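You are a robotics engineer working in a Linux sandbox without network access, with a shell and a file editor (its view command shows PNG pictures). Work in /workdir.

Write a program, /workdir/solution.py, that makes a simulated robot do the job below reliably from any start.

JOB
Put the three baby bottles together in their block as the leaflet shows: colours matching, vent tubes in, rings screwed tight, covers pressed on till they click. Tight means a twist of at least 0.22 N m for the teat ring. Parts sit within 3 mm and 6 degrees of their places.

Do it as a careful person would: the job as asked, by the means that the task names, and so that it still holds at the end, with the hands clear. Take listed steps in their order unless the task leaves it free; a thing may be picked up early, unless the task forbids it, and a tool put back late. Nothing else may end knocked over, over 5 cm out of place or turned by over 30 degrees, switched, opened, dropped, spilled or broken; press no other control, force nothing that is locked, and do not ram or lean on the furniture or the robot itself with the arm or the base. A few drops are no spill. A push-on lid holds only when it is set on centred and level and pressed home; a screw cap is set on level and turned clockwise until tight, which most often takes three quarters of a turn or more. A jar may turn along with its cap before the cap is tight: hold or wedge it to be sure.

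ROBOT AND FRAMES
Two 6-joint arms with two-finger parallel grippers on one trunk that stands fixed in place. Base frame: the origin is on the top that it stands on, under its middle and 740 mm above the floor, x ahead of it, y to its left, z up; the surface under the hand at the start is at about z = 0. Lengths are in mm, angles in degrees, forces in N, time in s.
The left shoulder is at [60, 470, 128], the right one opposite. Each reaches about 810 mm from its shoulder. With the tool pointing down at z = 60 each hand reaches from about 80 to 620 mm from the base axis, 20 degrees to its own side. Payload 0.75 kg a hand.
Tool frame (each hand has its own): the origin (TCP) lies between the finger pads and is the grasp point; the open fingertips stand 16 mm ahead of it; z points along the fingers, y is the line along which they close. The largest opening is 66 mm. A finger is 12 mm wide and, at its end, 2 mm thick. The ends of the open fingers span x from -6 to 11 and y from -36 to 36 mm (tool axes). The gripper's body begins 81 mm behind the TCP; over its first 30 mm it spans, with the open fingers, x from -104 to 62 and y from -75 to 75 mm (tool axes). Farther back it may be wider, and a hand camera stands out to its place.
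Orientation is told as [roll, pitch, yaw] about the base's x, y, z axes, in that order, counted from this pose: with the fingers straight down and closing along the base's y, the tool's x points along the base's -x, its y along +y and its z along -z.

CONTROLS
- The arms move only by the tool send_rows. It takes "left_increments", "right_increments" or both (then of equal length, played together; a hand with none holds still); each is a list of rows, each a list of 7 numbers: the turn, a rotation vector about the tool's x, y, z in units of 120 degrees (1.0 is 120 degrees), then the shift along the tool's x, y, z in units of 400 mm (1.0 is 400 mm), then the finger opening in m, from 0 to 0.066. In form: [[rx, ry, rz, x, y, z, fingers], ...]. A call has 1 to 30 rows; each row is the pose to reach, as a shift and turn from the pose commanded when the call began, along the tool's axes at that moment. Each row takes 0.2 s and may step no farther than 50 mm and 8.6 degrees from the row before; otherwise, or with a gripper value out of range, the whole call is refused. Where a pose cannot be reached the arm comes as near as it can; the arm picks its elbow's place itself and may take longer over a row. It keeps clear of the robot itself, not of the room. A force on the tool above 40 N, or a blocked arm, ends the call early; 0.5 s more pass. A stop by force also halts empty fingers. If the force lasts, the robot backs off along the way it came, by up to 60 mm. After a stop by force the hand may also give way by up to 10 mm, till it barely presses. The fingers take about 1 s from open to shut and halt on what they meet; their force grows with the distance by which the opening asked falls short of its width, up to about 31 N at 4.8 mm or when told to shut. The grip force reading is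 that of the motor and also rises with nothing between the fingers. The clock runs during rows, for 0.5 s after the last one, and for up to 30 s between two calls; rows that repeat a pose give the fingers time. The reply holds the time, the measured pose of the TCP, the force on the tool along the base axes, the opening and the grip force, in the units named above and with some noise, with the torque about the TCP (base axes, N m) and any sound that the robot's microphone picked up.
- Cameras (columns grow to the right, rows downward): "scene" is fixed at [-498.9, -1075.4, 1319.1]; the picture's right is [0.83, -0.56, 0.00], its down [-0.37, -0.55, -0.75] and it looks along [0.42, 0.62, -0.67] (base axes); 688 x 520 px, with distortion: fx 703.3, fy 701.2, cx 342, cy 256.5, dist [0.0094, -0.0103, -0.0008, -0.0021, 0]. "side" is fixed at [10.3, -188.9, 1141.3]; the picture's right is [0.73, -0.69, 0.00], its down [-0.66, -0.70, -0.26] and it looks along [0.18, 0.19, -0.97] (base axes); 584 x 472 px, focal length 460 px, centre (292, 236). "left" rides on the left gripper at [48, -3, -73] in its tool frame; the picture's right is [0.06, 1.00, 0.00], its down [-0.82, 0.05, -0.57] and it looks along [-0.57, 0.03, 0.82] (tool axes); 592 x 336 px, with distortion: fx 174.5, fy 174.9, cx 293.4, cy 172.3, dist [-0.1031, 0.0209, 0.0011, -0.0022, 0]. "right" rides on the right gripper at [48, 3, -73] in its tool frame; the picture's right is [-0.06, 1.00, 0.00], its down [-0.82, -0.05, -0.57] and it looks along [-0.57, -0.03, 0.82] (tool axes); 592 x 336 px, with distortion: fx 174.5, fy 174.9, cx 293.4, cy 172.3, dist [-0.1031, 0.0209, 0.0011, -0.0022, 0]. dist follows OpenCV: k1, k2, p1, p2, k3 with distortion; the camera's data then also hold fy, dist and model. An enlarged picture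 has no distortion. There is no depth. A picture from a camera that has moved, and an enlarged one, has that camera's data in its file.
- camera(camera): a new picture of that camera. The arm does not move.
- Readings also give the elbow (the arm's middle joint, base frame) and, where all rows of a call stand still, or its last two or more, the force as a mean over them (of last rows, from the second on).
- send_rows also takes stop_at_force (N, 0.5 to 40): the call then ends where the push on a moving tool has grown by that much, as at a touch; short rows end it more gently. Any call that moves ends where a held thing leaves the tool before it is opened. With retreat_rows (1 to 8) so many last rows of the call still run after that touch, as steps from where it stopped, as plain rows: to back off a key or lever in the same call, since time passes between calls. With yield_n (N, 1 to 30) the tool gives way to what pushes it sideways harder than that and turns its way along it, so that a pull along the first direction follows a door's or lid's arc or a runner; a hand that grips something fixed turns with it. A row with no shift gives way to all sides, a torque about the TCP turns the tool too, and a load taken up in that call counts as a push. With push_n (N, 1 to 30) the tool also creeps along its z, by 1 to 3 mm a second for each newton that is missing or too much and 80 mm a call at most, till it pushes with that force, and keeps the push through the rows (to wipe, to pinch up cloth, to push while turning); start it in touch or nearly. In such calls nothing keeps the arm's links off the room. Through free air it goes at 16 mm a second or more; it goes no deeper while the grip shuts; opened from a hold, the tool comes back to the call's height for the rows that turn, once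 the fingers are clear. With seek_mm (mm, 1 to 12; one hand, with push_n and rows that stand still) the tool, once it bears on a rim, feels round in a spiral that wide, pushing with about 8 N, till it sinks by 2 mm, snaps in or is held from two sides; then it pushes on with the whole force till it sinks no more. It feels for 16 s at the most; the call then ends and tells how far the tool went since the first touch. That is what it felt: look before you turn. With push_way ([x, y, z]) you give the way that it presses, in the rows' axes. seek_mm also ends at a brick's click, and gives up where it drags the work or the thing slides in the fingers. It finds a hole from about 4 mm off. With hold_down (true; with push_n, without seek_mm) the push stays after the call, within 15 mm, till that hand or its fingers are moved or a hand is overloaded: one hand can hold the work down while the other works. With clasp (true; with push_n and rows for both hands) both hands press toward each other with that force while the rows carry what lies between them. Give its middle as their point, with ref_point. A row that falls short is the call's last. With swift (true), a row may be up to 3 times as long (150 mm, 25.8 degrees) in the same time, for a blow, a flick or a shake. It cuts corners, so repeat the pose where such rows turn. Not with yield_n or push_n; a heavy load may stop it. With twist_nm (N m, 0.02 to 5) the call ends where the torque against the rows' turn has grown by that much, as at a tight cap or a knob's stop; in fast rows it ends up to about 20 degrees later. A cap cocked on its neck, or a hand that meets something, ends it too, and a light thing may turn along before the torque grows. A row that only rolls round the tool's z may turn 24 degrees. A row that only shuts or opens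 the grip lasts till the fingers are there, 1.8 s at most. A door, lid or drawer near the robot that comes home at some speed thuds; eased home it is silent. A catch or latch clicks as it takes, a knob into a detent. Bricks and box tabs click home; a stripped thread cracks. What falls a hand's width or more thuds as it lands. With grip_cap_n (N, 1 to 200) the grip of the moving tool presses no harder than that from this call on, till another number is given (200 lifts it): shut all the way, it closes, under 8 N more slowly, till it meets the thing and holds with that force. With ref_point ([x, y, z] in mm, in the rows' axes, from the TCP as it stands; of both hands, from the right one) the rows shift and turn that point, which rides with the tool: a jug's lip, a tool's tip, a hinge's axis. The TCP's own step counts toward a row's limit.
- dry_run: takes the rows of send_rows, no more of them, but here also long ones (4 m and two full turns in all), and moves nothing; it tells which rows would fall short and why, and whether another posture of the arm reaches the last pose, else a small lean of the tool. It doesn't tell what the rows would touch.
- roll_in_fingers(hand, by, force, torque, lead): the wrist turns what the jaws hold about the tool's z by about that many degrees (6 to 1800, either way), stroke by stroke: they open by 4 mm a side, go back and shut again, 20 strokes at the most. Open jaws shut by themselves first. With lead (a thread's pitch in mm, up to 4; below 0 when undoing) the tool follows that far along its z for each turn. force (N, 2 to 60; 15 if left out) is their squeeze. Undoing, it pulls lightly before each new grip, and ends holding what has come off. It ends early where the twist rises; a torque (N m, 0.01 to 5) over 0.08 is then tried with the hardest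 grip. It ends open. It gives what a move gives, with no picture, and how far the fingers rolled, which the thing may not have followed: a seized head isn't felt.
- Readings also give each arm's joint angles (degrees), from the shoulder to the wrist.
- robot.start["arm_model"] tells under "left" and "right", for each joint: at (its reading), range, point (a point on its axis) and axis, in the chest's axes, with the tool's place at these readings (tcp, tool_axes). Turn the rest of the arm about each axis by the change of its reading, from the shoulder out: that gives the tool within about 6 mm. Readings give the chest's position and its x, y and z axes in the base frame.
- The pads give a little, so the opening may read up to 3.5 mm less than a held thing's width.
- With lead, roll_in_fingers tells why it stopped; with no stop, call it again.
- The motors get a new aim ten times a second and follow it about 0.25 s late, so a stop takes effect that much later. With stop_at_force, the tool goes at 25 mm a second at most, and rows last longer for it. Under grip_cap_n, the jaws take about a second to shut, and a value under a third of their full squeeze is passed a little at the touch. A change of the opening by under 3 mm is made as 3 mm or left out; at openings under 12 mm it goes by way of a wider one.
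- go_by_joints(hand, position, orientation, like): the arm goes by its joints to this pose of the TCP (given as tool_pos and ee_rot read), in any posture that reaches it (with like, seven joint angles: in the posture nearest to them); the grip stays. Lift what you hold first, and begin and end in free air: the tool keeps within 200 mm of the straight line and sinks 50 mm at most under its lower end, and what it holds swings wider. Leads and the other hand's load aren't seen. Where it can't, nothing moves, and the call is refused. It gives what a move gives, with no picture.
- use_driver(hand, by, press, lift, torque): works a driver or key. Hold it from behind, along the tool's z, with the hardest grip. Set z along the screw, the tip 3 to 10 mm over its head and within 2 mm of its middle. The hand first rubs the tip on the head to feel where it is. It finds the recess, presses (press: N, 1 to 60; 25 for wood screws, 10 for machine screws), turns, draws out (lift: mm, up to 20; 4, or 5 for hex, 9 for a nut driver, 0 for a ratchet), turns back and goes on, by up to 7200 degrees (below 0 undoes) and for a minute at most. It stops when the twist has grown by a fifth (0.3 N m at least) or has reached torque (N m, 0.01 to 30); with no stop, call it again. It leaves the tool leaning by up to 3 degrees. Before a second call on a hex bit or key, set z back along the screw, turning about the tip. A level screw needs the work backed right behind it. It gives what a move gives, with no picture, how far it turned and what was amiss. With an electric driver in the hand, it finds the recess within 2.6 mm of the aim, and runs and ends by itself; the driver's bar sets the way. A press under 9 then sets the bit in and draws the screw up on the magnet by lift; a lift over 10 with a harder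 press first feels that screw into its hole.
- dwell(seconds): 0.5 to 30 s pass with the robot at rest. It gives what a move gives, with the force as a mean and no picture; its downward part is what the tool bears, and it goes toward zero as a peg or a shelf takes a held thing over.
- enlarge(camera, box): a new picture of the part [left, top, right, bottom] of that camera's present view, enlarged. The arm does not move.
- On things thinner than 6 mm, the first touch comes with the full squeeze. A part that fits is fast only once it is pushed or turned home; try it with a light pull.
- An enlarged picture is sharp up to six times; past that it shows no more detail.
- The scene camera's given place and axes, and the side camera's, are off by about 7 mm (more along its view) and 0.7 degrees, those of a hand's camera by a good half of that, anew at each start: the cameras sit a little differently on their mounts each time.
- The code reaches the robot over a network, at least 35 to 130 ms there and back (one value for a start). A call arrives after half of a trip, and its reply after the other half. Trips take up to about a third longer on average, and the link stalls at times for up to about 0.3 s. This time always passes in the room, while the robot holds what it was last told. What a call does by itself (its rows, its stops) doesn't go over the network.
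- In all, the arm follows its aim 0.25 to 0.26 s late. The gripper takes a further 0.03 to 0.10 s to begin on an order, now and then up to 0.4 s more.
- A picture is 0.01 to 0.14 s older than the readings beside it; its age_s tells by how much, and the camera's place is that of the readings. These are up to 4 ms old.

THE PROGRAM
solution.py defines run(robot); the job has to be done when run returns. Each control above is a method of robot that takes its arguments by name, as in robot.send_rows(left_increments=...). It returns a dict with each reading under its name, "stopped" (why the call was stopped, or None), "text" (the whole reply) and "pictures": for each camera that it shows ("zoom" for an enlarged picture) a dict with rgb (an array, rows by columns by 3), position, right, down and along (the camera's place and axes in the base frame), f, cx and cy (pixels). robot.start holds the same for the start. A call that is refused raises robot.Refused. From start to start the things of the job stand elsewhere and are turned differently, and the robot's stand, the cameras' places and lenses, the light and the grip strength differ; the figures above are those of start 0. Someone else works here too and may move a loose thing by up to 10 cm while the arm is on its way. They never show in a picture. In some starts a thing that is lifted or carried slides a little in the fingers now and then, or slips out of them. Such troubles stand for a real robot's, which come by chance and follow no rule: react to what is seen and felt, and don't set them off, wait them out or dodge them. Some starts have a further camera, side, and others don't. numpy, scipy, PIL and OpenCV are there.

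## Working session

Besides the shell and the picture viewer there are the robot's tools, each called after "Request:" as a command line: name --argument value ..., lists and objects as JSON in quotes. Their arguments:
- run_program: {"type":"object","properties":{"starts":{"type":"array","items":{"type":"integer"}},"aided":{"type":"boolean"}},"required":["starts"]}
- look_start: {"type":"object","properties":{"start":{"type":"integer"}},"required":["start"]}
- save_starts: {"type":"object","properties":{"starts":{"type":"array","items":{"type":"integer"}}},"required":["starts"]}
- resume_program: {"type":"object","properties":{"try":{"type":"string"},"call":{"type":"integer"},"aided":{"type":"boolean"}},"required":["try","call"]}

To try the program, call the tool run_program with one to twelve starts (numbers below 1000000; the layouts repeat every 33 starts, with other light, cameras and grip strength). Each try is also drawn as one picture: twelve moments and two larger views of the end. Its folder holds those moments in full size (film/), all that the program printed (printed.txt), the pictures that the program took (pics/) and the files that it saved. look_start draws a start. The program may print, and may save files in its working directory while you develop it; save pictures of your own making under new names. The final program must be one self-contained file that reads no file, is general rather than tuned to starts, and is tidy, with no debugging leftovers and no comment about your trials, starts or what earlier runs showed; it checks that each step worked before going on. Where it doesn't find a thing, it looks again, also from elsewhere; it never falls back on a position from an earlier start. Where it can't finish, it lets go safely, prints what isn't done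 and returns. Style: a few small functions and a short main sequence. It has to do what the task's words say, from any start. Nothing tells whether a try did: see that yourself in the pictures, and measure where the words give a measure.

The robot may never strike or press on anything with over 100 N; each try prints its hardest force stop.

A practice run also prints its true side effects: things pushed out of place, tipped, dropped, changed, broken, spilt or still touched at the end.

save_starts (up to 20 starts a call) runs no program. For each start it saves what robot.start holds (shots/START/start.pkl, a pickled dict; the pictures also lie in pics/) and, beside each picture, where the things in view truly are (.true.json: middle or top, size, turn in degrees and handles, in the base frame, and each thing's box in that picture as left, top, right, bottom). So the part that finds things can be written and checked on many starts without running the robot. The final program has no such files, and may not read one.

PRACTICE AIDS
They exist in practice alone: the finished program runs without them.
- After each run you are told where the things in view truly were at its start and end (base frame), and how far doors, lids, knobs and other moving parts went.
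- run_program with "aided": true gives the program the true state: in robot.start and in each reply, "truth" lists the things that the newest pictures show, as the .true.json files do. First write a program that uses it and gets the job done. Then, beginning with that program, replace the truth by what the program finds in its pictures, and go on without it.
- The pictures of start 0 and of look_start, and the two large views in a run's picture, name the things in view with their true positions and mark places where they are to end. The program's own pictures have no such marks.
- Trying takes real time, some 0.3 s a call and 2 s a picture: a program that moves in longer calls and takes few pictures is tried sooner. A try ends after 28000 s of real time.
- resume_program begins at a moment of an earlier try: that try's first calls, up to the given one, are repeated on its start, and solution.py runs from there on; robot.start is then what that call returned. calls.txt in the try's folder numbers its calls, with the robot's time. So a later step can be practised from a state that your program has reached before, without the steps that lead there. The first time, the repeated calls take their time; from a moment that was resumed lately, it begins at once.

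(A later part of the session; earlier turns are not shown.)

```bash
cd /workdir; wc -l src/*.py; cat src/10_geom.py src/20_vision.py
```

```text
  272 src/10_geom.py
  324 src/20_vision.py
  145 src/30_arm.py
  177 src/40_plan.py
   85 src/45_search.py
  206 src/50_scene.py
  300 src/60_skills.py
   89 src/70_main.py
 1598 total
"""Put three vented baby bottles together in their block.

Lengths are in mm and angles in degrees. A pose is a 4 x 4 matrix. The hand cameras feed one Kalman
filter that holds the poses of all parts together with the errors of both arms.
"""
import functools
import itertools

import cv2
import numpy as np

DEG = np.pi / 180


# ---------------------------------------------------------------- geometry

def pose(shift=(0, 0, 0), turn=(0, 0, 0)):
    """The pose with this origin and this rotation vector."""
    T = np.eye(4)
    T[:3, :3], T[:3, 3] = cv2.Rodrigues(np.multiply(turn, DEG))[0], shift
    return T


def spin(axis, angle):
    """Turns about the x, y or z axis (0, 1, 2), for one angle or an array of them."""
    angle = np.multiply(angle, DEG)
    T = np.zeros(angle.shape + (4, 4))
    i, j = (axis + 1) % 3, (axis + 2) % 3
    T[..., axis, axis] = T[..., 3, 3] = 1
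    T[..., i, i] = T[..., j, j] = np.cos(angle)
    T[..., j, i], T[..., i, j] = np.sin(angle), -np.sin(angle)
    return T


def inv(T):
    return np.linalg.inv(T)


def norm(v):
    return np.sqrt(np.einsum('...i,...i', v, v))


def unit(v):
    return v / np.maximum(norm(v), 1e-9)[..., None]


def carry(T, points):
    """These points, given in the frame T (or in each of an array of frames), in the outer frame."""
    shift = T[:3, 3] if T.ndim == 2 else T[..., None, :3, 3]
    return np.asarray(points, float) @ np.swapaxes(T[..., :3, :3], -1, -2) + shift


def shifted(T, shift):
    """T, or an array of poses, moved by this shift or array of shifts."""
    moves = np.zeros(np.shape(shift)[:-1] + (4, 4))
    moves[..., :3, 3] = shift
    return T + moves


def rotvec(T):
    return cv2.Rodrigues(np.ascontiguousarray(T[:3, :3]))[0].ravel() / DEG


def nudged(T, step):
    """T shifted by step[:3] and turned about its own origin by step[3:], along the outer axes."""
    moved = pose(turn=step[3:]) @ T
    moved[:3, 3] = T[:3, 3] + step[:3]
    return moved


def step_between(A, B):
    return np.r_[B[:3, 3] - A[:3, 3], rotvec(B[:3, :3] @ A[:3, :3].T)]


def lever(point):
    """Takes a small motion about the base origin to the same motion about this point."""
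    x, y, z = np.multiply(point, DEG)
    M = np.eye(6)
    M[:3, 3:] = [[0, z, -y], [-z, 0, x], [y, -x, 0]]
    return M


def aligned(T, axis):
    """T turned about its origin, the shortest way, till its z lies along the axis."""
    across = np.cross(T[:3, 2], axis)
    angle = np.arctan2(norm(across), T[:3, 2] @ axis) / DEG
    return nudged(T, np.r_[0, 0, 0, unit(across) * angle])


def like(T, goal):
    """T moved to the goal's origin and turned, the shortest way, onto the goal's z axis."""
    return shifted(aligned(T, goal[:3, 2]), goal[:3, 3] - T[:3, 3])


def tilt(T):
    return np.arccos(np.clip(T[2, 2], -1, 1)) / DEG


def circle(radius, z, count=48, x=0):
    a = np.linspace(0, 2 * np.pi, count, endpoint=False)
    return np.c_[x + radius * np.cos(a), radius * np.sin(a), np.full(count, z)]


# ---------------------------------------------------------------- kinematics

UP = np.array([0., 0, 1])
DOWN = np.diag([-1., 1, -1, 1])
UPPER_ARM, FOREARM, HAND = (59.55, 0, 300), 300, 199.7
LINKS = [(np.eye(4), 2), (np.eye(4), 1), (pose(UPPER_ARM, (0, -90, 0)), 1),
         (pose((FOREARM, 0, 0)), 0), (np.eye(4), 1), (np.eye(4), 0)]
TOOL = spin(1, -90) @ DOWN @ pose((0, 0, HAND))


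def frames(q):
    """The frames of the six joints and of the tool, seen from the shoulder."""
    T, chain = np.eye(4), []
    for i, (link, axis) in enumerate(LINKS):
        T = T @ link @ spin(axis, q[..., i])
        chain.append(T)
    return chain + [T @ TOOL]


def joints_for(T):
    """The joint angles for tool poses seen from the shoulder; NaN where they are out of reach."""
    x, y, z = np.moveaxis(T[..., :3, 3] - HAND * T[..., :3, 2], -1, 0)
    upper, crook = norm(UPPER_ARM), np.arctan2(UPPER_ARM[0], UPPER_ARM[2])
    cos = (x * x + y * y + z * z - upper ** 2 - FOREARM ** 2) / (2 * upper * FOREARM)
    bend = np.arccos(np.where(np.abs(cos) < 1, cos, np.nan))
    lean = np.arctan2(np.hypot(x, y), z) - np.arctan2(FOREARM * np.sin(bend), upper + FOREARM * cos)
    q = np.array([np.arctan2(y, x), lean - crook, bend + crook]) / DEG
    M = spin(1, 90 - q[1] - q[2]) @ spin(2, -q[0]) @ T @ inv(TOOL)
    wrist = np.array([np.arctan2(M[..., 1, 0], -M[..., 2, 0]), np.arccos(np.clip(M[..., 0, 0], -1, 1)),
                      np.arctan2(M[..., 0, 1], M[..., 0, 2])]) / DEG
    return np.moveaxis(np.concatenate([q, wrist]), 0, -1)


def joint_axes(q):
    """A point on each joint's axis and its direction, seen from the shoulder."""
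    chain = frames(q)
    return (np.array([T[:3, 3] for T in chain[:6]]),
            np.array([T[:3, axis] for T, (_, axis) in zip(chain, LINKS)]))


def gravity_load(q):
    """How strongly the hand's weight turns each joint."""
    points, axes = joint_axes(q)
    return (np.cross(carry(frames(q)[6], (0, 0, -130)) - points, -UP) * axes).sum(1) / 300


# ---------------------------------------------------------------- Kalman filter

class Belief:
    """The joint uncertainty of all estimated poses."""
    SIZE = 162

    def __init__(self):
        self.cov, self.nodes, self.used = np.zeros((self.SIZE, self.SIZE)), [], 0

    def enter(self, node, count):
        self.nodes.append(node)
        self.used += count
        return np.arange(self.used - count, self.used)

    def forget(self, slot, sigma, keep=0.0):
        """Lets these unknowns drift toward the given spread; with keep=0 they start afresh."""
        self.cov[slot] *= keep
        self.cov[:, slot] *= keep
        self.cov[slot, slot] += np.square(sigma) * (1 - keep ** 2)

    def loosen(self, slot, sigma):
        self.cov[slot, slot] += np.square(sigma)

    def spread(self, node, viewer=None):
        """The covariance of a node's pose, as seen from the viewer or else from the base."""
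        rows = node.rows(viewer)
        return rows @ self.cov @ rows.T

    def surprise(self, node, viewer, seen, root):
        """By how many standard deviations a sighting differs from what is believed."""
        rows, miss = root @ node.rows(viewer), root @ step_between(node.pose(), viewer.pose() @ seen)
        return np.sqrt(miss @ inv(rows @ self.cov @ rows.T + np.eye(6)) @ miss)

    def observe(self, node, viewer, seen, root):
        """Takes in that the viewer saw the node at the pose `seen`; root' root is the information."""
        total = np.zeros(self.SIZE)
        for _ in range(3):
            rows = root @ node.rows(viewer)
            miss = root @ step_between(node.pose(), viewer.pose() @ seen) + rows @ total
            shared = self.cov @ rows.T
            gain = shared @ inv(rows @ shared + np.eye(6))
            step = gain @ miss - total
            total += step
            for each in self.nodes:
                each.nudge(step[each.slot])
        self.cov -= gain @ shared.T
        self.cov = (self.cov + self.cov.T) / 2


class Node:
    """An estimated pose that rides on a parent node, or on the base if it has none."""

    def __init__(self, belief, parent, local, sigma):
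        self.belief, self.slot = belief, belief.enter(self, len(sigma))
        self.attach(parent, local, sigma)

    def attach(self, parent, local, sigma):
        self.parent, self.local = parent, local
        self.belief.forget(self.slot, sigma)

    def outer(self):
        return self.parent.pose() if self.parent else np.eye(4)

    def pose(self):
        return self.outer() @ self.local

    def place(self):
        return self.pose()[:3, 3]

    def nudge(self, step):
        self.local = nudged(self.local, step)

    def own_motions(self):
        return lever(-self.place()) @ np.kron(np.eye(2), self.outer()[:3, :3])

    def motions(self):
        """How each unknown moves this node, about the base origin."""
        J = self.parent.motions() if self.parent else np.zeros((6, Belief.SIZE))
        J[:, self.slot] = self.own_motions()
        return J

    def rows(self, viewer):
        return lever(self.place()) @ (self.motions() - (viewer.motions() if viewer else 0))


class Thing(Node):
    """Something that the cameras look for.

    Its credit grows with each sighting; at 0 its place is unknown. Its play is how a bump can move it.
    """

    def __init__(self, belief, kind, colour, parent=None, sigma=np.zeros(6)):
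        super().__init__(belief, parent, np.eye(4), sigma)
        self.kind, self.colour = kind, colour
        self.credit, self.seen_from, self.play = 0, np.zeros(3), np.zeros(6)
        self.seen = self.handled = self.fitted = False


class Linkage(Node):
    """An arm's joints, each with an unknown offset and an unknown sag under its load."""

    def __init__(self, belief, shoulder):
        super().__init__(belief, shoulder, np.eye(4), [.8, .8, .8, 1.8, 1.8, 2, 0, .4, .6, .5, .5, 0])
        self.errors = np.zeros(12)

    def read(self, q, tool):
        self.q, self.load = q, gravity_load(q)
        self.rest = inv(frames(q)[6]) @ tool
        self.nudge(0)

    def error(self, load):
        return self.errors[:6] + self.errors[6:] * load

    def nudge(self, step):
        self.errors += step
        self.true_q = self.q + self.error(self.load)
        self.local = frames(self.true_q)[6] @ self.rest

    def own_motions(self):
        points, axes = joint_axes(self.true_q)
        points, axes = carry(self.outer(), points), axes @ self.outer()[:3, :3].T
        J = np.c_[np.cross(points, axes) * DEG, axes].T
        return np.c_[J, J * self.load]


# ---------------------------------------------------------------- what the parts look like

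POCKETS = (-95, 0, 95)

# Colour classes: hue, its tolerance, least saturation.
HUES = dict(green=(112, 35, .25), purple=(275, 35, .22), orange=(22, 16, .45), wood=(27, 16, .42),
            blue=(205, 25, .18), cream=(40, 22, .12))
COLOURS = ('green', 'orange', 'purple')

# Things made of boxes: the pose of each box's underside, its half length, half width and height.
BOXES = dict(block=[(pose(), 145, 45, 30)], leaflet=[(pose(turn=(-27, 0, 0)), 210, 2, 297)],
             stand=[(pose(), 100, 35, 5), (pose((0, 0, 79)), 100, 20, 5),
                    (pose((98, 0, 0)), 2, 20, 80), (pose((-98, 0, 0)), 2, 20, 80)])
# Round parts, as (radius, height) profiles: pieces whose silhouettes show, each with the colour inside.
SILHOUETTES = dict(
    bottle=[('own', [(27.2, 30), (27.2, 78)])],
    tube=[('own', [(3.8, 1), (3.8, 70)]), ('own', [(18, 70.5), (18, 73.2)]), ('own', [(7, 73), (7, 84), (6, 85)])],
    ring=[('own', [(24.8, 0), (24.8, 12)]), ('own', [(22, 12), (22, 18)]),
          ('cream', [(5, 47), (6, 49.3), (3, 53)])],
    cover=[('own', [(24.6, 0), (24.8, 28), (21.6, 40.3), (12.1, 48.6), (2, 49)])])
# Circles that show as edges: colour outside, radius, height.
RIMS = dict(bottle=[('own', 27.2, 78), ('any', 18.5, 112), ('any', 15.7, 112)], ring=[('own', 17, 18)])
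# Opaque cylinders: radius, bottom, top.
OPAQUE = dict(bottle=[(27, 30, 78)], tube=[(4, 0, 70), (18, 70.5, 73), (7, 73, 85)],
              ring=[(24.5, 0, 12), (21.7, 12, 18), (16.5, 18, 26), (13, 26, 33), (8, 33, 39), (5, 39, 52)],
              cover=[(24.5, 0, 33), (20, 33, 43), (10, 43, 48)])
HAZY = dict(OPAQUE, bottle=[(31, 0, 30), (28, 30, 95), (18.5, 95, 112)])
# One finger in the tool frame, y counted from its pad: edges with their outward side, and its shadow.
FINGER_EDGES = [((8.1, 1.9, 15.9), (14.2, 14.7, -14), (1, .3, .3), 14),
                ((8.1, -.1, 15.9), (-1.7, -.1, 15.9), (0, -1, .3), 4),
                ((-1.7, -.1, 15.9), (-23.45, 5.9, -45), (-.3, -1, 0), 16)]
FINGER_SHADOW = [(9, 1.5, 17), (15.5, 14, -14), (17.5, 15, -18), (17.5, 90, -18), (-20, 90, -60),
                 (-38, 8, -70), (-23.45, 5, -45), (-1.7, -.7, 17), (9, -.7, 17)]


def corners(half_x, half_y, height):
    return np.array([(x, y, z) for x in (-half_x, half_x) for y in (-half_y, half_y) for z in (0, height)], float)


def silhouette(points, eye):
    along = unit(points.mean(0) - eye)
    right = unit(np.cross(along, (.1, .9, .3)))
    flat = (points - eye) @ np.array([right, np.cross(along, right)]).T / ((points - eye) @ along)[:, None]
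    return points[cv2.convexHull(np.float32(flat * 1000), returnPoints=False)[:, 0]]


def along_loop(loop, eye, count):
    """Evenly spaced points on a closed line, and the directions that lead out of it as the eye sees it."""
    closed = np.vstack([loop, loop[:1]])
    way = np.r_[0, np.cumsum(norm(np.diff(closed, axis=0)))]
    at = (np.arange(count) + .5) / count * way[-1] + np.array([[0], [.3], [-.3]])
    points, ahead, behind = np.stack([np.interp(at, way, c, period=way[-1]) for c in closed.T], -1)
    out = unit(np.cross(ahead - behind, points - eye))
    return points, out * np.sign(((points - loop.mean(0)) * out).sum(1))[:, None]


def finger_outline(gap, eye):
    pieces = []
    for mirror in np.array([(1, 1, 1), (1, -1, 1)]):
        for start, end, side, count in FINGER_EDGES:
            points = (np.linspace(start, end, count + 2)[1:-1] + (0, gap / 2, 0)) * mirror
            out = unit(np.cross(points[1] - points[0], points - eye))
            pieces.append(('finger', points, out * np.sign(out @ (side * mirror))[:, None]))
    return pieces


def outline(thing, eye):
    """The edges that a thing shows to an eye, in its own frame: (colour class, points, outward directions)."""
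    if thing.kind == 'fingers':
        return finger_outline(thing.gap, eye)
    hulls = [('own', carry(T, corners(*size))) for T, *size in BOXES.get(thing.kind, [])[:2]]
    hulls += [(colour, np.vstack([circle(r, z) for r, z in profile]))
              for colour, profile in SILHOUETTES.get(thing.kind, [])]
    pieces = []
    for colour, hull in hulls:
        loop = silhouette(hull, eye)
        size = np.ptp(loop, axis=0).max()
        points, out = along_loop(loop, eye, 14 if size < 25 else 40 if size < 250 else 120)
        inside = blocks_view(thing.kind, np.eye(4), 2 * (points + 1.5 * out) - eye, eye, OPAQUE)
        pieces += [(colour, points[~inside], out[~inside]), ('faint', points[inside], out[inside])]
    for colour, radius, z in RIMS.get(thing.kind, []):
        points, out = along_loop(circle(radius, z), eye, 24)
        pieces.append((colour, points, -out))
    if thing.kind == 'block':
        pieces += [('hole', *along_loop(circle(29, 30, x=x), eye, 24)) for x in POCKETS]
    if thing.kind == 'bottle':
        for i, (colour, points, out) in enumerate(pieces[:3]):
            side = (np.abs(points[:, 2] - 54) < 23) & (unit(eye - points)[:, 2] < .9)
            near = side | (points[:, :2] @ eye[:2] > 660 + 2 * norm(eye))
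            pieces[i] = colour, points[near], out[near]
    return [(thing.colour if colour == 'own' else colour, points, out) for colour, points, out in pieces]


def blocks_view(kind, T, points, eye, solids=HAZY):
    """Which of these points a thing of this kind at this pose hides from the eye."""
    start, way = carry(inv(T), points), (eye - points) @ T[:3, :3] + 1e-9
    hidden = np.zeros(len(points), bool)
    for box, *size in BOXES.get(kind, []):
        low, high = corners(*size)[[0, -1]] + [[1], [-1]]
        a, b = ((end - carry(inv(box), start)) / (way @ box[:3, :3]) for end in (low, high))
        hidden |= np.maximum(np.minimum(a, b).max(1), 0) < np.minimum(np.maximum(a, b).min(1), 1)
    closest = -(start[:, :2] * way[:, :2]).sum(1) / (way[:, :2] ** 2).sum(1)
    for radius, bottom, top in solids.get(kind, []):
        a, b = (bottom + .5 - start[:, 2]) / way[:, 2], (top - .5 - start[:, 2]) / way[:, 2]
        a, b = np.maximum(np.minimum(a, b), 0), np.minimum(np.maximum(a, b), 1)
        hidden |= (a < b) & (norm(start[:, :2] + np.clip(closest, a, b)[:, None] * way[:, :2]) < radius - 1)
    return hidden


# ---------------------------------------------------------------- pictures

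def camera_pose(picture):
    u, _, v = np.linalg.svd(np.transpose([picture['right'], picture['down'], picture['along']]))
    T = pose(picture['position'])
    T[:3, :3] = u @ v
    return T


def white_balance(rgb):
    """The gains that make the commonest near-neutral colour grey."""
    pixels = rgb[::4, ::4].reshape(-1, 3) + 1.
    pixels = pixels[(pixels.mean(1) > 60) & (pixels.max(1) < 245)]
    cast, tint = np.zeros(2), np.log(pixels[:, [0, 2]] / pixels[:, [1]])
    for width in (.25, .15, .1, .06, .06):
        weight = np.exp(-(norm(tint - cast) / width) ** 2 / 2)
        cast = weight @ tint / max(weight.sum(), 1e-9)
    return np.float32(np.exp([-cast[0], 0, -cast[1]]))


def ramp(value, low, high):
    return np.clip((value - low) / (high - low), 0, 1)


class View:
    """A picture, with the lens and the estimated pose of its camera."""

    def __init__(self, picture, camera, gains):
        self.camera, self.maps = camera, {}
        self.focal = np.array([picture['f'], picture.get('fy', picture['f'])])
        self.centre = np.array([picture['cx'], picture['cy']]) - .5
        self.dist = picture.get('dist', np.zeros(5))
        self.image = cv2.GaussianBlur(picture['rgb'] * gains, (0, 0), .7)
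        self.hsv = cv2.split(cv2.cvtColor(self.image, cv2.COLOR_RGB2HSV))
        self.open = np.pad(np.ones(np.subtract(self.image.shape[:2], 8), np.float32), 4)
        self.update()

    def update(self):
        self.T = self.camera.pose()
        self.eye = self.T[:3, 3]

    def lens(self, flat):
        (x, y), (k1, k2, p1, p2, k3) = np.moveaxis(flat, -1, 0), self.dist
        r = x * x + y * y
        scale = 1 + r * (k1 + r * (k2 + r * k3))
        bent = x * scale + 2 * p1 * x * y + p2 * (r + 2 * x * x), y * scale + p1 * (r + 2 * y * y) + 2 * p2 * x * y
        return np.stack(bent, -1) * self.focal + self.centre

    def project(self, points):
        seen = (points - self.eye) @ self.T[:3, :3]
        return self.lens(seen[..., :2] / np.maximum(seen[..., 2:], norm(seen[..., :2])[..., None] / 3 + 1e-6))

    def on_level(self, pixels, z):
        """The points at height z that these pixels show."""
        flat = np.zeros(np.shape(pixels))
        for _ in range(15):
            flat += (pixels - self.lens(flat)) / self.focal
        rays = np.c_[flat, np.ones(len(flat))] @ self.T[:3, :3].T
        return self.eye + rays * (z - self.eye[2]) / np.minimum(rays[:, 2:], -1e-3)

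    def cover_fingers(self, tool, gap):
        shadow = np.add(FINGER_SHADOW, (0, gap / 2, 0))
        shadow = np.linspace(shadow, np.roll(shadow, -1, 0), 8, axis=1).reshape(-1, 3)
        for mirror in (1, -1):
            cv2.fillPoly(self.open, [np.int32(self.project(carry(tool, shadow * (1, mirror, 1))))], 0)
        self.open = cv2.erode(self.open, np.ones((5, 5)))

    def share(self, colour):
        """How far each pixel belongs to a colour class, from 0 to 1."""
        if colour not in self.maps:
            hue, saturation, value = self.hsv
            if colour == 'white':
                self.maps[colour] = ramp(saturation, .27, .19) * ramp(value, 30, 50)
            else:
                middle, width, least = HUES[colour]
                self.maps[colour] = (ramp(np.abs(hue - middle), 1.25 * width, .75 * width)
                                     * ramp(saturation, .4 * least, 1.4 * least) * ramp(saturation * value, 6, 14))
        return self.maps[colour]

    def pale(self):
        """Which pixels are brighter than the table round them."""
        value = self.hsv[2]
        weight = self.open * self.share('white') + 1e-3
        blur = lambda a: cv2.blur(a, (int(self.focal[0] / 2),) * 2)
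        return value > 1.06 * blur(value * weight) / blur(weight)


def sample(image, pixels):
    """The image's values at an array of pixels; 0 outside it."""
    flat = np.float32(pixels).reshape(-1, 2)
    grid = np.pad(flat, ((0, 512 - len(flat) % 512), (0, 0))).reshape(-1, 512, 2)
    values = cv2.remap(image, grid, None, cv2.INTER_LINEAR).reshape((-1,) + image.shape[2:])
    return values[:len(flat)].reshape(pixels.shape[:-1] + image.shape[2:])


# ---------------------------------------------------------------- fitting outlines to edges

SCATTER = np.random.default_rng(0).normal(size=(700, 6))


class Edges:
    """The visible outline of a thing at a trial pose, and the picture's edges across it."""

    def __init__(self, view, thing, T, others, reach):
        pieces = outline(thing, carry(inv(T), view.eye))
        points, out = carry(T, np.vstack([p[1] for p in pieces])), np.vstack([p[2] for p in pieces]) @ T[:3, :3].T
        piece = np.repeat(np.arange(len(pieces)), [len(p[1]) for p in pieces])
        shown = ~blocks_view(thing.kind, T, points, view.eye, OPAQUE)
        whole = shown.sum()
        for kind, other in others:
            shown &= ~blocks_view(kind, other, points, view.eye)
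        shown &= sample(view.open, view.project(points)) > .9
        points, out, self.piece = points[shown], out[shown], piece[shown]
        self.count, self.shown = len(points), len(points) / whole
        if self.count < 8:
            return
        self.pixels = view.project(points)
        slope = (view.project(points[:, None] + .1 * np.eye(3)) - self.pixels[:, None]) / .1
        tangent = unit(np.einsum('ni,nij->nj', np.cross(out, points - view.eye), slope))
        self.normal = tangent[:, ::-1] * (1, -1)
        self.normal *= np.sign(np.einsum('ni,nij,nj->n', out, slope, self.normal))[:, None]
        pull = np.einsum('nij,nj->ni', slope, self.normal)
        self.rows = np.c_[pull, np.cross(points - T[:3, 3], pull) * DEG]
        self.scale = np.median(norm(pull))
        self.reach = int(reach(self.rows))
        self.scan(view, tangent, np.array([p[0] for p in pieces])[self.piece], thing.credit >= SURE)

    def scan(self, view, tangent, colours, familiar):
        """Scores every pixel on each normal as the edge that is looked for."""
        line = self.pixels[:, None] + np.arange(-self.reach - 3, self.reach + 4)[:, None] * self.normal[:, None]
        rgb = sum(sample(view.image, line + k * tangent[:, None]) for k in (-1, 0, 1)) / 3
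        change = (rgb[:, 3:-1] - rgb[:, 1:-3]) / 2
        strength, brighter = norm(change) / 3 ** .5, change.mean(2)[:, 1:-1] > 0
        before, here, after = strength[:, :-2], strength[:, 1:-1], strength[:, 2:]
        inner, outer = (lambda a: (a[:, :-6] + a[:, 1:-5]) / 2), (lambda a: (a[:, 6:] + a[:, 5:-1]) / 2)
        self.counted = colours != 'faint'
        fits = np.ones(here.shape) * np.where(self.counted, 1, .5)[:, None]
        for colour in set(colours) - {'any', 'faint'}:
            k = colours == colour
            if colour == 'finger':
                dark, light = inner(rgb[k].max(2)), outer(rgb[k].max(2))
                fits[k] = brighter[k] * ramp(dark, 100, 80) * ramp((light + 5) / (dark + 5), 1.3, 2.3)
                continue
            classes = ('wood', *COLOURS) if colour in ('wood', 'hole') else [colour]
            share = np.max([sample(view.share(each), line[k]) for each in classes], 0)
            drop = ramp(inner(share) - outer(share), .05, .3)
            beyond = {'hole': brighter[k] * outer(share), 'white': np.maximum(1 - (.15 if familiar else .6) * brighter[k], drop)}
            fits[k] = ramp(inner(share), .1, .4) * beyond.get(colour, np.maximum(drop, .3))
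        self.offsets = np.arange(-self.reach, self.reach + 1) + (before - after) / np.minimum(
            2 * (before - 2 * here + after), -1e-6)
        self.score = fits * ((here >= after) & (here > before)) * ramp(np.sqrt(here), 1, 3.5) * (
            outer(rgb.max(2)) > 30)

    def search(self, spread):
        """The step, among many drawn from this spread, that brings the outline onto the most edges."""
        root, best = np.linalg.cholesky(spread), np.zeros(6)
        for width, blur in ((1.4, 3), (.5, 1.8), (.2, 1.1)):
            gaps = np.arange(self.score.shape[1])[:, None] - np.arange(self.score.shape[1])
            field = np.pad((self.score[:, None] * np.exp(-(gaps / blur) ** 2 / 2)).max(2), ((0, 0), (1, 1)))
            trials = best + width * SCATTER
            at = np.clip(np.rint(trials @ (self.rows @ root).T).astype(int) + self.reach + 1, 0, field.shape[1] - 1)
            best = trials[np.argmax(field[np.arange(self.count), at].sum(1) - .3 * (trials ** 2).sum(1))]
        return root @ best

    def refine(self, step, prior, so_far):
        """Robust least squares from this step on; leaves the information and the share of edges met."""
        slack = .45 + .12 * self.scale
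        bias = np.c_[np.eye(self.piece.max() + 1)[self.piece] * (.25 + .2 * self.scale),
                     self.normal * (.12 + .1 * self.scale)]
        rows, fitted = np.c_[self.rows, bias], np.r_[step, np.zeros(bias.shape[1])]
        stiff, start = np.eye(len(fitted)), np.r_[so_far, np.zeros(bias.shape[1])]
        stiff[:6, :6] = prior
        for width in slack * np.array([3, 2.2, 1.6, 1.6]):
            miss = self.offsets - (rows @ fitted)[:, None]
            vote = self.score * np.exp(-(miss / width) ** 2 / 2)
            pick = np.arange(self.count), vote.argmax(1)
            weight = np.sqrt(self.score[pick]) * np.exp(-(miss[pick] / width) ** 2 / 2)
            info = rows.T @ (rows * weight[:, None]) / slack ** 2
            pull = rows.T @ (weight * np.where(weight > 0, self.offsets[pick], 0)) / slack ** 2
            fitted = np.linalg.solve(info + stiff, pull - stiff @ start)
        self.weight, self.left = weight, self.offsets[pick] - self.rows @ fitted[:6]
        shed = np.c_[np.eye(6), -info[:6, 6:] @ inv(info[6:, 6:] + stiff[6:, 6:])]
        self.info, self.pull = shed @ info[:, :6], shed @ pull
        return fitted[:6]


class Fit:
    """A thing's pose as one picture shows it, looked for within a spread round a guess."""

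    def __init__(self, view, thing, guess, spread, others):
        spread = spread + np.diag([.2, .2, .2, .1, .1, .1]) ** 2
        wide = lambda rows: np.clip(3.5 * np.sqrt(((rows @ spread) * rows).sum(1).max()) + 3, 4, 30)
        self.guess, self.T, self.met, self.share = guess, guess, 0, 0
        for reach in (wide, lambda rows: 5, lambda rows: 4):
            self.edges = edges = Edges(view, thing, self.T, others, reach)
            self.shown = edges.shown
            if edges.count < 8:
                return
            step = edges.search(spread) if reach is wide else np.zeros(6)
            step = edges.refine(step, inv(spread), step_between(guess, self.T))
            before, self.T = self.T, nudged(self.T, step)
        self.met = edges.weight[edges.counted].sum()
        self.share = self.met / max(edges.counted.sum(), 1)
        off = step_between(guess, self.T)
        self.stretch = np.sqrt(off @ inv(spread) @ off)
        values, vectors = np.linalg.eigh(edges.info)
        self.root = .6 * (vectors * np.sqrt(np.maximum(values, 0))).T
        weak = inv(spread) * .01
        self.seen = inv(view.T) @ nudged(before, np.linalg.solve(edges.info + weak, edges.pull + weak @ step))

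    def worth(self, thing):
        """How much this fit can be trusted to tell where the camera is."""
        return (self.share - CONVINCING[thing.kind] + .15) * self.met * self.edges.scale if self.met else -99
```

```bash
cd /workdir; cat src/30_arm.py src/40_plan.py
```

```text
# ---------------------------------------------------------------- arms

OPEN = 66
JOINT_SIGNS = dict(left=np.array([-1, 1, 1, -1, 1, -1]), right=np.ones(6))
SAG = np.array([0, -.6, -.65, 0, -1.3, 0])
FRICTION = np.array([.23, .5, .5, .15, .15, .3])
GIVE = np.array([1.33, .216, .23, .73, 1.54, 5.5])
WOBBLE = np.array([.5, .5, .5, .12, .12, .12])


class Trouble(Exception):
    """A step did not work."""


def euler_pose(position, angles):
    roll, pitch, yaw = angles
    return pose(position) @ spin(2, yaw) @ spin(1, pitch) @ spin(0, roll) @ DOWN


class Arm:
    """One arm: its readings, the estimate of where its tool and camera truly are, and its motions."""

    def __init__(self, robot, belief, side):
        self.robot, self.belief, self.side = robot, belief, side
        self.origin = pose(np.add(robot.start['arm_model'][side]['point'][1], robot.start['chest position']))
        self.shoulder = Node(belief, None, self.origin, [4, 3, 3, .3, .3, 0])
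        self.linkage = Linkage(belief, self.shoulder)
        self.tool = Node(belief, self.linkage, np.eye(4), WOBBLE)
        self.q = None
        self.take(robot.start)
        self.mount = inv(self.read) @ camera_pose(robot.start['pictures'][side])
        self.camera = Node(belief, self.tool, self.mount, [3, 3, 4.5, .35, .35, .45])
        self.fingers = Thing(belief, 'fingers', None, self.tool, [.15, .15, .15, .05, .05, .05])
        self.gains = white_balance(robot.start['pictures'][side]['rgb'])
        self.opening, self.held, self.width, self.parked, self.heard = OPEN, None, 0, False, ''
        self.rest()

    def take(self, reply):
        """Takes in the readings of a reply."""
        side = self.side
        self.gap = reply[side + '_finger_gap']
        q = np.delete(reply[side + '_joint angles'], 2) * JOINT_SIGNS[side]
        if self.q is not None:
            keep = np.exp(-norm(q - self.q) / 40)
            self.belief.forget(self.tool.slot, WOBBLE, keep)
            self.tool.local = nudged(np.eye(4), keep * step_between(np.eye(4), self.tool.local))
        read = euler_pose(reply[side + '_tool_pos'], reply[side + '_ee_rot'])
        finer = joints_for(inv(self.origin) @ read)
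        self.q = finer if np.abs(finer - q).max() < .5 else q
        self.stand_at(read)

    def stand_at(self, read):
        self.read = read
        self.linkage.read(self.q, inv(self.origin) @ read)

    def joints(self, T):
        """The joint readings at which the tool truly has these poses."""
        q = joints_for(inv(self.shoulder.local) @ T @ inv(self.tool.local))
        return q - self.linkage.error(self.linkage.load)

    def send(self, aims, **options):
        """Runs through these commanded joint angles, one row each. Tells why the arm stopped early, if it did."""
        for first in range(0, len(aims), 30):
            part = np.array(aims[first:first + 30])
            steps = inv(frames(self.aim)[6]) @ frames(part)[6]
            rows = [[*rotvec(T) / 120, *T[:3, 3] / 400, self.opening / 1000] for T in steps]
            reply = self.robot.send_rows(**{self.side + '_increments': np.array(rows).tolist()}, **options)
            self.aim = part[-1]
            self.take(reply)
            self.heard += ' '.join(line for line in reply['text'].split('\n') if line.startswith('heard'))
            if reply['stopped']:
                self.rest()
                return reply['stopped']

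    def rest(self):
        """Takes the commanded pose to be the one that holds the arm where it is."""
        self.aim = self.q + SAG * gravity_load(self.q)

    def follow(self, path, stride=40):
        """Moves through these joint readings, aiming past each by the joints' sag and friction."""
        if not np.isfinite(path).all():
            raise Trouble('a pose is out of reach')
        aims, last = [self.aim], self.q
        lag = self.aim - self.q - SAG * gravity_load(self.q)
        for q in path:
            way = np.sign(q - last)
            lag += ramp(np.abs(q - last), .02, .3) * (way * np.clip(way * lag, .7 * FRICTION, 2 * FRICTION + .3) - lag)
            goal, last = q + SAG * gravity_load(q) + lag, q
            swing = frames(np.linspace(aims[-1], goal, 9))[6]
            pace = max(norm(step_between(a, b).reshape(2, 3) / [[stride], [7.5]]).max()
                       for a, b in zip(swing, swing[1:]))
            aims += list(np.linspace(aims[-1], goal, int(8 * pace) + 2)[1:])
        stopped = self.send(aims[1:])
        if stopped:
            raise Trouble('the %s arm stopped: %s' % (self.side, stopped))

    def straight(self, T, stride=20):
        """Moves the tool along a straight line to this true pose."""
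        now = self.tool.pose()
        step = step_between(now, T)
        count = int(max(norm(step[:3]) / (.8 * stride), norm(step[3:]) / 5)) + 1
        line = np.array([nudged(now, step * (i + 1) / count) for i in range(count)])
        self.follow(self.joints(line), stride)

    def miss(self, point, goal):
        """The way from a point of the tool frame to its goal."""
        return goal - carry(self.tool.pose(), point)

    def trim(self, point, goal, way):
        """Brings a point of the tool onto the line through the goal, by the two wrist joints that stick least."""
        across = np.eye(3) - np.outer(way, way)
        for _ in range(3):
            if norm(across @ self.miss(point, goal)) < .6:
                break
            points, axes = joint_axes(self.q)
            sweep = across @ np.cross(axes, carry(frames(self.q)[6], point) - points)[3:5].T * DEG
            turn = np.linalg.solve(sweep.T @ sweep + .2 * np.eye(2), sweep.T @ self.miss(point, goal))
            self.follow([self.q + np.r_[0, 0, 0, np.clip(turn, -3, 3), 0]])

    def bring(self, point, goal):
        """Shifts the tool, without a turn, till a point of it is at the goal."""
        self.straight(shifted(self.tool.pose(), self.miss(point, goal)), 12)

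    def press(self, force, path=None, **options):
        """Presses down with this force, where the arm stands or all along a path of joint angles."""
        def aim(q):
            points, axes = joint_axes(q)
            torques = (np.cross(frames(q)[6][:3, 3] - points, -force / 1000 * UP) * axes).sum(1)
            return q + SAG * gravity_load(q) + GIVE * torques

        aims = np.linspace(self.aim, aim(self.q), 4)[1:] if path is None else [aim(q) for q in path]
        return self.send(aims, **options)

    def open_to(self, opening):
        self.opening = opening
        for _ in range(4):
            self.send([self.aim])
            if abs(self.gap - opening) < 3:
                break

    def shut(self, squeeze):
        self.opening = 0
        self.send([self.aim], grip_cap_n=squeeze)


# ---------------------------------------------------------------- keeping clear

# Round bodies, as cylinders: radius, bottom, top.
BODIES = dict(bottle=[(27, 0, 95), (19, 95, 112)], tube=[(4, 0, 70), (18, 70.5, 73), (7, 73, 85)],
              ring=[(25, 0, 12), (22, 12, 18), (15, 18, 33), (6, 33, 50)], cover=[(25, 0, 49)],
              mast=[(48, 0, 45), (34, 45, 800)], shoulder=[(100, -128, -119), (60, -119, 40)])
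# Balls that fill the hand: x, y, z in the tool frame and the radius. A finger's y counts from its pad.
FINGER_BALLS = np.array([(.5, 1.5, 13, 3), (6, 1.5, 13, 3), (-1.5, 3.5, 3, 5), (6.5, 3.5, 3, 5), (-4, 6, -10, 8),
                         (6, 6, -10, 8), (-10, 11, -30, 14), (9, 11, -30, 14), (-14, 8, -58, 18), (9, 8, -58, 18)])
HAND_BALLS = np.array([(0, 0, -190, 42), (0, 0, -140, 40), (0, 0, -96, 32), (-50, 0, -105, 24), (50, 0, -82, 18),
                       (0, 52, -96, 28), (0, -52, -96, 28), (-92, 0, -110, 35)])
LOWEST, HIGHEST = np.array([(-150, -95, 18, -125, 14, -170), (150, 67, 160, 125, 121, 170)])
CLUTTER_X, CLUTTER_Z = 635, 165


def distance(kind, T, points):
    """How far these points lie outside a thing of this kind at this pose."""
    local = lambda frame: frame[:3, :3].T @ (points - frame[:3, 3]).T
    beyond = [np.abs(local(T @ box @ pose(z / 2 * UP))) - [[x], [y], [z / 2]] for box, x, y, z in BOXES.get(kind, [])]
    if kind in BODIES:
        x, y, z = local(T)
        off_axis = np.sqrt(x * x + y * y)
        beyond = [np.array([off_axis - radius, np.maximum(low - z, z - top)]) for radius, low, top in BODIES[kind]]
    return np.min([norm(np.maximum(d, 0).T) + np.minimum(d.max(0), 0) for d in beyond], 0)


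@functools.cache
def extent(kind):
    """The corners of boxes that enclose a thing."""
    boxes = BOXES.get(kind) or [(pose(low * UP), radius, radius, top - low) for radius, low, top in BODIES[kind]]
    return np.vstack([carry(box, corners(*size)) for box, *size in boxes])


def surface(kind):
    """Points spread over a round part."""
    return np.vstack([circle(radius, z, 8 if radius > 10 else 2) for radius, low, top in BODIES[kind]
                      for z in np.linspace(low, top, int(top - low) // 24 + 2)])


def room_for(points, obstacles, horizon=70):
    """How far each point is from the nearest obstacle. What may stand at the far edge only counts a little."""
    flat = points.reshape(-1, 3)
    x, y, z = flat.T.copy()
    far = np.maximum(CLUTTER_X - x, z - CLUTTER_Z)
    room = np.maximum(far, 6 + far / 25)
    for kind, T in obstacles:
        box = carry(T, extent(kind))
        low, high = box.min(0) - horizon, box.max(0) + horizon
        near = np.flatnonzero((x > low[0]) & (x < high[0]) & (y > low[1]) & (y < high[1]) & (z < high[2]))
        if len(near):
            room[near] = np.minimum(room[near], distance(kind, T, flat[near]))
    return room.reshape(points.shape[:-1])


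def clearance(arm, q, obstacles, opening, load=None):
    """For an array of joint angles: the arm's least distance to anything, and its least height."""
    chain = [arm.shoulder.local @ T for T in frames(q + arm.linkage.error(arm.linkage.load))]
    finger = FINGER_BALLS + (0, opening / 2, 0, 0)
    balls = np.vstack([HAND_BALLS, finger, finger * (1, -1, 1, 1)])
    if load:
        balls = np.vstack([balls, np.pad(carry(load.local, surface(load.kind)), ((0, 0), (0, 1)))])
    hand = carry(chain[6], balls[:, :3])
    links = np.concatenate([carry(chain[1], [(0, 0, z) for z in (120, 180, 240, 300)]),
                            carry(chain[2], [(x, 0, 0) for x in (0, 50, 100, 150, 200)])], -2)
    points, radii = np.concatenate([hand, links], -2), np.r_[balls[:, 3], np.full(9, 36)]
    own = norm(hand[..., 4:8, None, :] - links[..., None, :, :]) - balls[4:8, 3:] - 20
    return (np.minimum((room_for(points, obstacles) - radii).min(-1), own.min((-1, -2))),
            (points[..., 2] - radii).min(-1))


def strain(q):
    """How awkward these joint angles are; infinite beyond the joints' ranges."""
    cost = ((q[..., 3] / 70) ** 2 + (q[..., 5] / 200) ** 2 + (np.maximum(42 - q[..., 2], 0) / 14) ** 2
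            + (np.maximum(40 - q[..., 4], 0) / 16) ** 2)
    return np.where(((q > LOWEST) & (q < HIGHEST)).all(-1), cost, np.inf)


def crowding(room, wanted=14):
    """What it costs to have only this much room; infinite at a touch."""
    return np.where(room > 1, 8 * (np.maximum(wanted - room, 0) / wanted) ** 2, np.inf)


def sweep_cost(arm, tools, obstacles, opening):
    """The cost of each sequence (first axis) of tool poses."""
    q = arm.joints(tools)
    cost = strain(q).max(0) + np.where(np.abs(np.diff(q, axis=0)).sum(0).max(-1) < 90, 0, np.inf)
    fine = np.isfinite(cost)
    if fine.any():
        room, height = clearance(arm, q[:, fine], obstacles, opening)
        cost[fine] += crowding(room.min(0)) + crowding(height.min(0) + .5, 3)
    return cost


def route(arm, goal, obstacles, ceiling):
    """Joint angles on the way to a tool pose: up, across above the ceiling, and down."""
    def stops(T):
        inward = unit((arm.origin - T)[:3, 3] * (1, 1, 0))
        moves = [dz * UP + dr * inward for dz in (0, 45, 90, 140, 200, 270) for dr in (0, 50, 130, -60) if dz or not dr]
        q = arm.joints(shifted(T, moves))
        return q[np.isfinite(strain(q))]

    def leg(start, end, over):
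        q = np.linspace(*np.broadcast_arrays(start, end), 14 if over else 7)
        room, height = clearance(arm, q, obstacles, arm.gap, arm.held)
        travel = np.diff(frames(q)[6][..., :3, 3], axis=0)
        low = np.maximum(ceiling - height, 0).mean(0) * np.maximum(norm(travel[..., :2]).sum(0) - 25, 0)
        tight = (np.maximum(25 - room, 0) ** 2).mean(0) + 300 * np.maximum(2 - room, 0).max(0)
        return norm(travel).sum(0) + 3 * tight + low / 4 + 300 * np.maximum(-height, 0).max(0), room.min(0)

    end = arm.joints(goal)
    if not np.isfinite(end).all():
        raise Trouble('a pose is out of reach')
    ups, downs = np.vstack([arm.q, stops(arm.tool.pose())]), np.vstack([end, stops(goal)])
    costs = leg(arm.q, ups, False)[0][:, None] + leg(downs, end, False)[0]
    across, room = leg(ups[:, None], downs, True)
    i, j = np.unravel_index(np.argmin(costs + across), costs.shape)
    if room[i, j] < min(0, leg(arm.q, arm.q, False)[1] - 2):
        raise Trouble('there is no free way')
    return [ups[i], downs[j], end]


# ---------------------------------------------------------------- choosing grasps and vantage points

TURNS = spin(2, np.arange(0, 360, 10))
PINCH, FINGERTIP, HOVER = np.array([2.5, 0, 10]), 15.9, 60


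def vantage(arm, point, heading, height, obstacles):
    """The cost and pose of a tool that points at a spot from this height, best from near this heading."""
    lean = np.array([0, 12, 24, 36, 48])
    back = shifted(np.eye(4), -np.outer(height / np.cos(lean * DEG), UP))
    tools = pose(point) @ spin(2, heading) @ TURNS @ (spin(1, -lean) @ DOWN @ back)[:, None]
    off = np.abs((np.arange(0, 360, 10) + 180) % 360 - 180)
    cost = sweep_cost(arm, np.array([tools, shifted(tools, -15 * UP)]), obstacles, OPEN)
    cost += (off / 25) ** 2 + ((lean[:, None] - 18) / 18) ** 2
    best = np.unravel_index(np.argmin(cost), cost.shape)
    return cost[best], tools[best]


def grip(tips, lean, pinch=PINCH):
    """The tool's pose in a part's frame, leaning by this much, with its fingertips at this height of the part."""
    height = tips + (FINGERTIP - pinch[2]) * np.cos(lean * DEG) + 5 * abs(np.sin(lean * DEG)) * (abs(lean) < 70)
    return pose(height * UP) @ spin(1, lean) @ DOWN @ pose(np.negative(pinch))


def visits(arm, T, grips, lift, opening, obstacles):
    """Costs and tool poses for every grip and every turn about a part at T.

    The empty hand comes and goes along its fingers, the full hand by the shift `lift`.
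    """
    upward = T[2, :2]
    tools = T @ spin(2, np.arctan2(upward[1], upward[0]) / DEG) @ TURNS @ grips[:, None]
    sweep = [shifted(tools, -back * tools[..., :3, 2]) for back in (HOVER, HOVER / 2, 12)]
    sweep += [shifted(tools, part * lift) for part in (0, .5, 1)]
    askew = 12 * tools[..., 2, 1] ** 2 + (np.arccos(np.clip(-tools[..., 2, 2], -1, 1)) / DEG / 35) ** 2
    return sweep_cost(arm, np.array(sweep), obstacles, opening) + askew, tools


def way_out(kind, T, obstacles):
    """The steepest direction in which a loose part can be taken away."""
    ways = unit(np.vstack([UP, circle(1, 1, 12), circle(1, .25, 12)]))
    swept = carry(T, surface(kind)) + ways[:, None, None] * np.arange(10, 80, 7)[:, None, None]
    return ways[np.argmax(np.minimum(room_for(swept, obstacles).min((1, 2)), 4) + 2 * ways[:, 2])]


def free_spots(obstacles, count):
    """Roomy places on the table before the robot, well apart."""
    spots = np.mgrid[110:460:20, -360:361:20, 25:26].reshape(3, -1).T.astype(float)
    room = np.minimum(room_for(spots, obstacles, 90), 90)
    merit = np.where(room > 50, room - np.abs(spots[:, 1]) / 6, -np.inf)
    for _ in range(count):
        if np.isfinite(merit.max()):
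            spot = spots[np.argmax(merit)]
            merit[norm(spots - spot) < 70] = -np.inf
            yield spot * (1, 1, 0)
```

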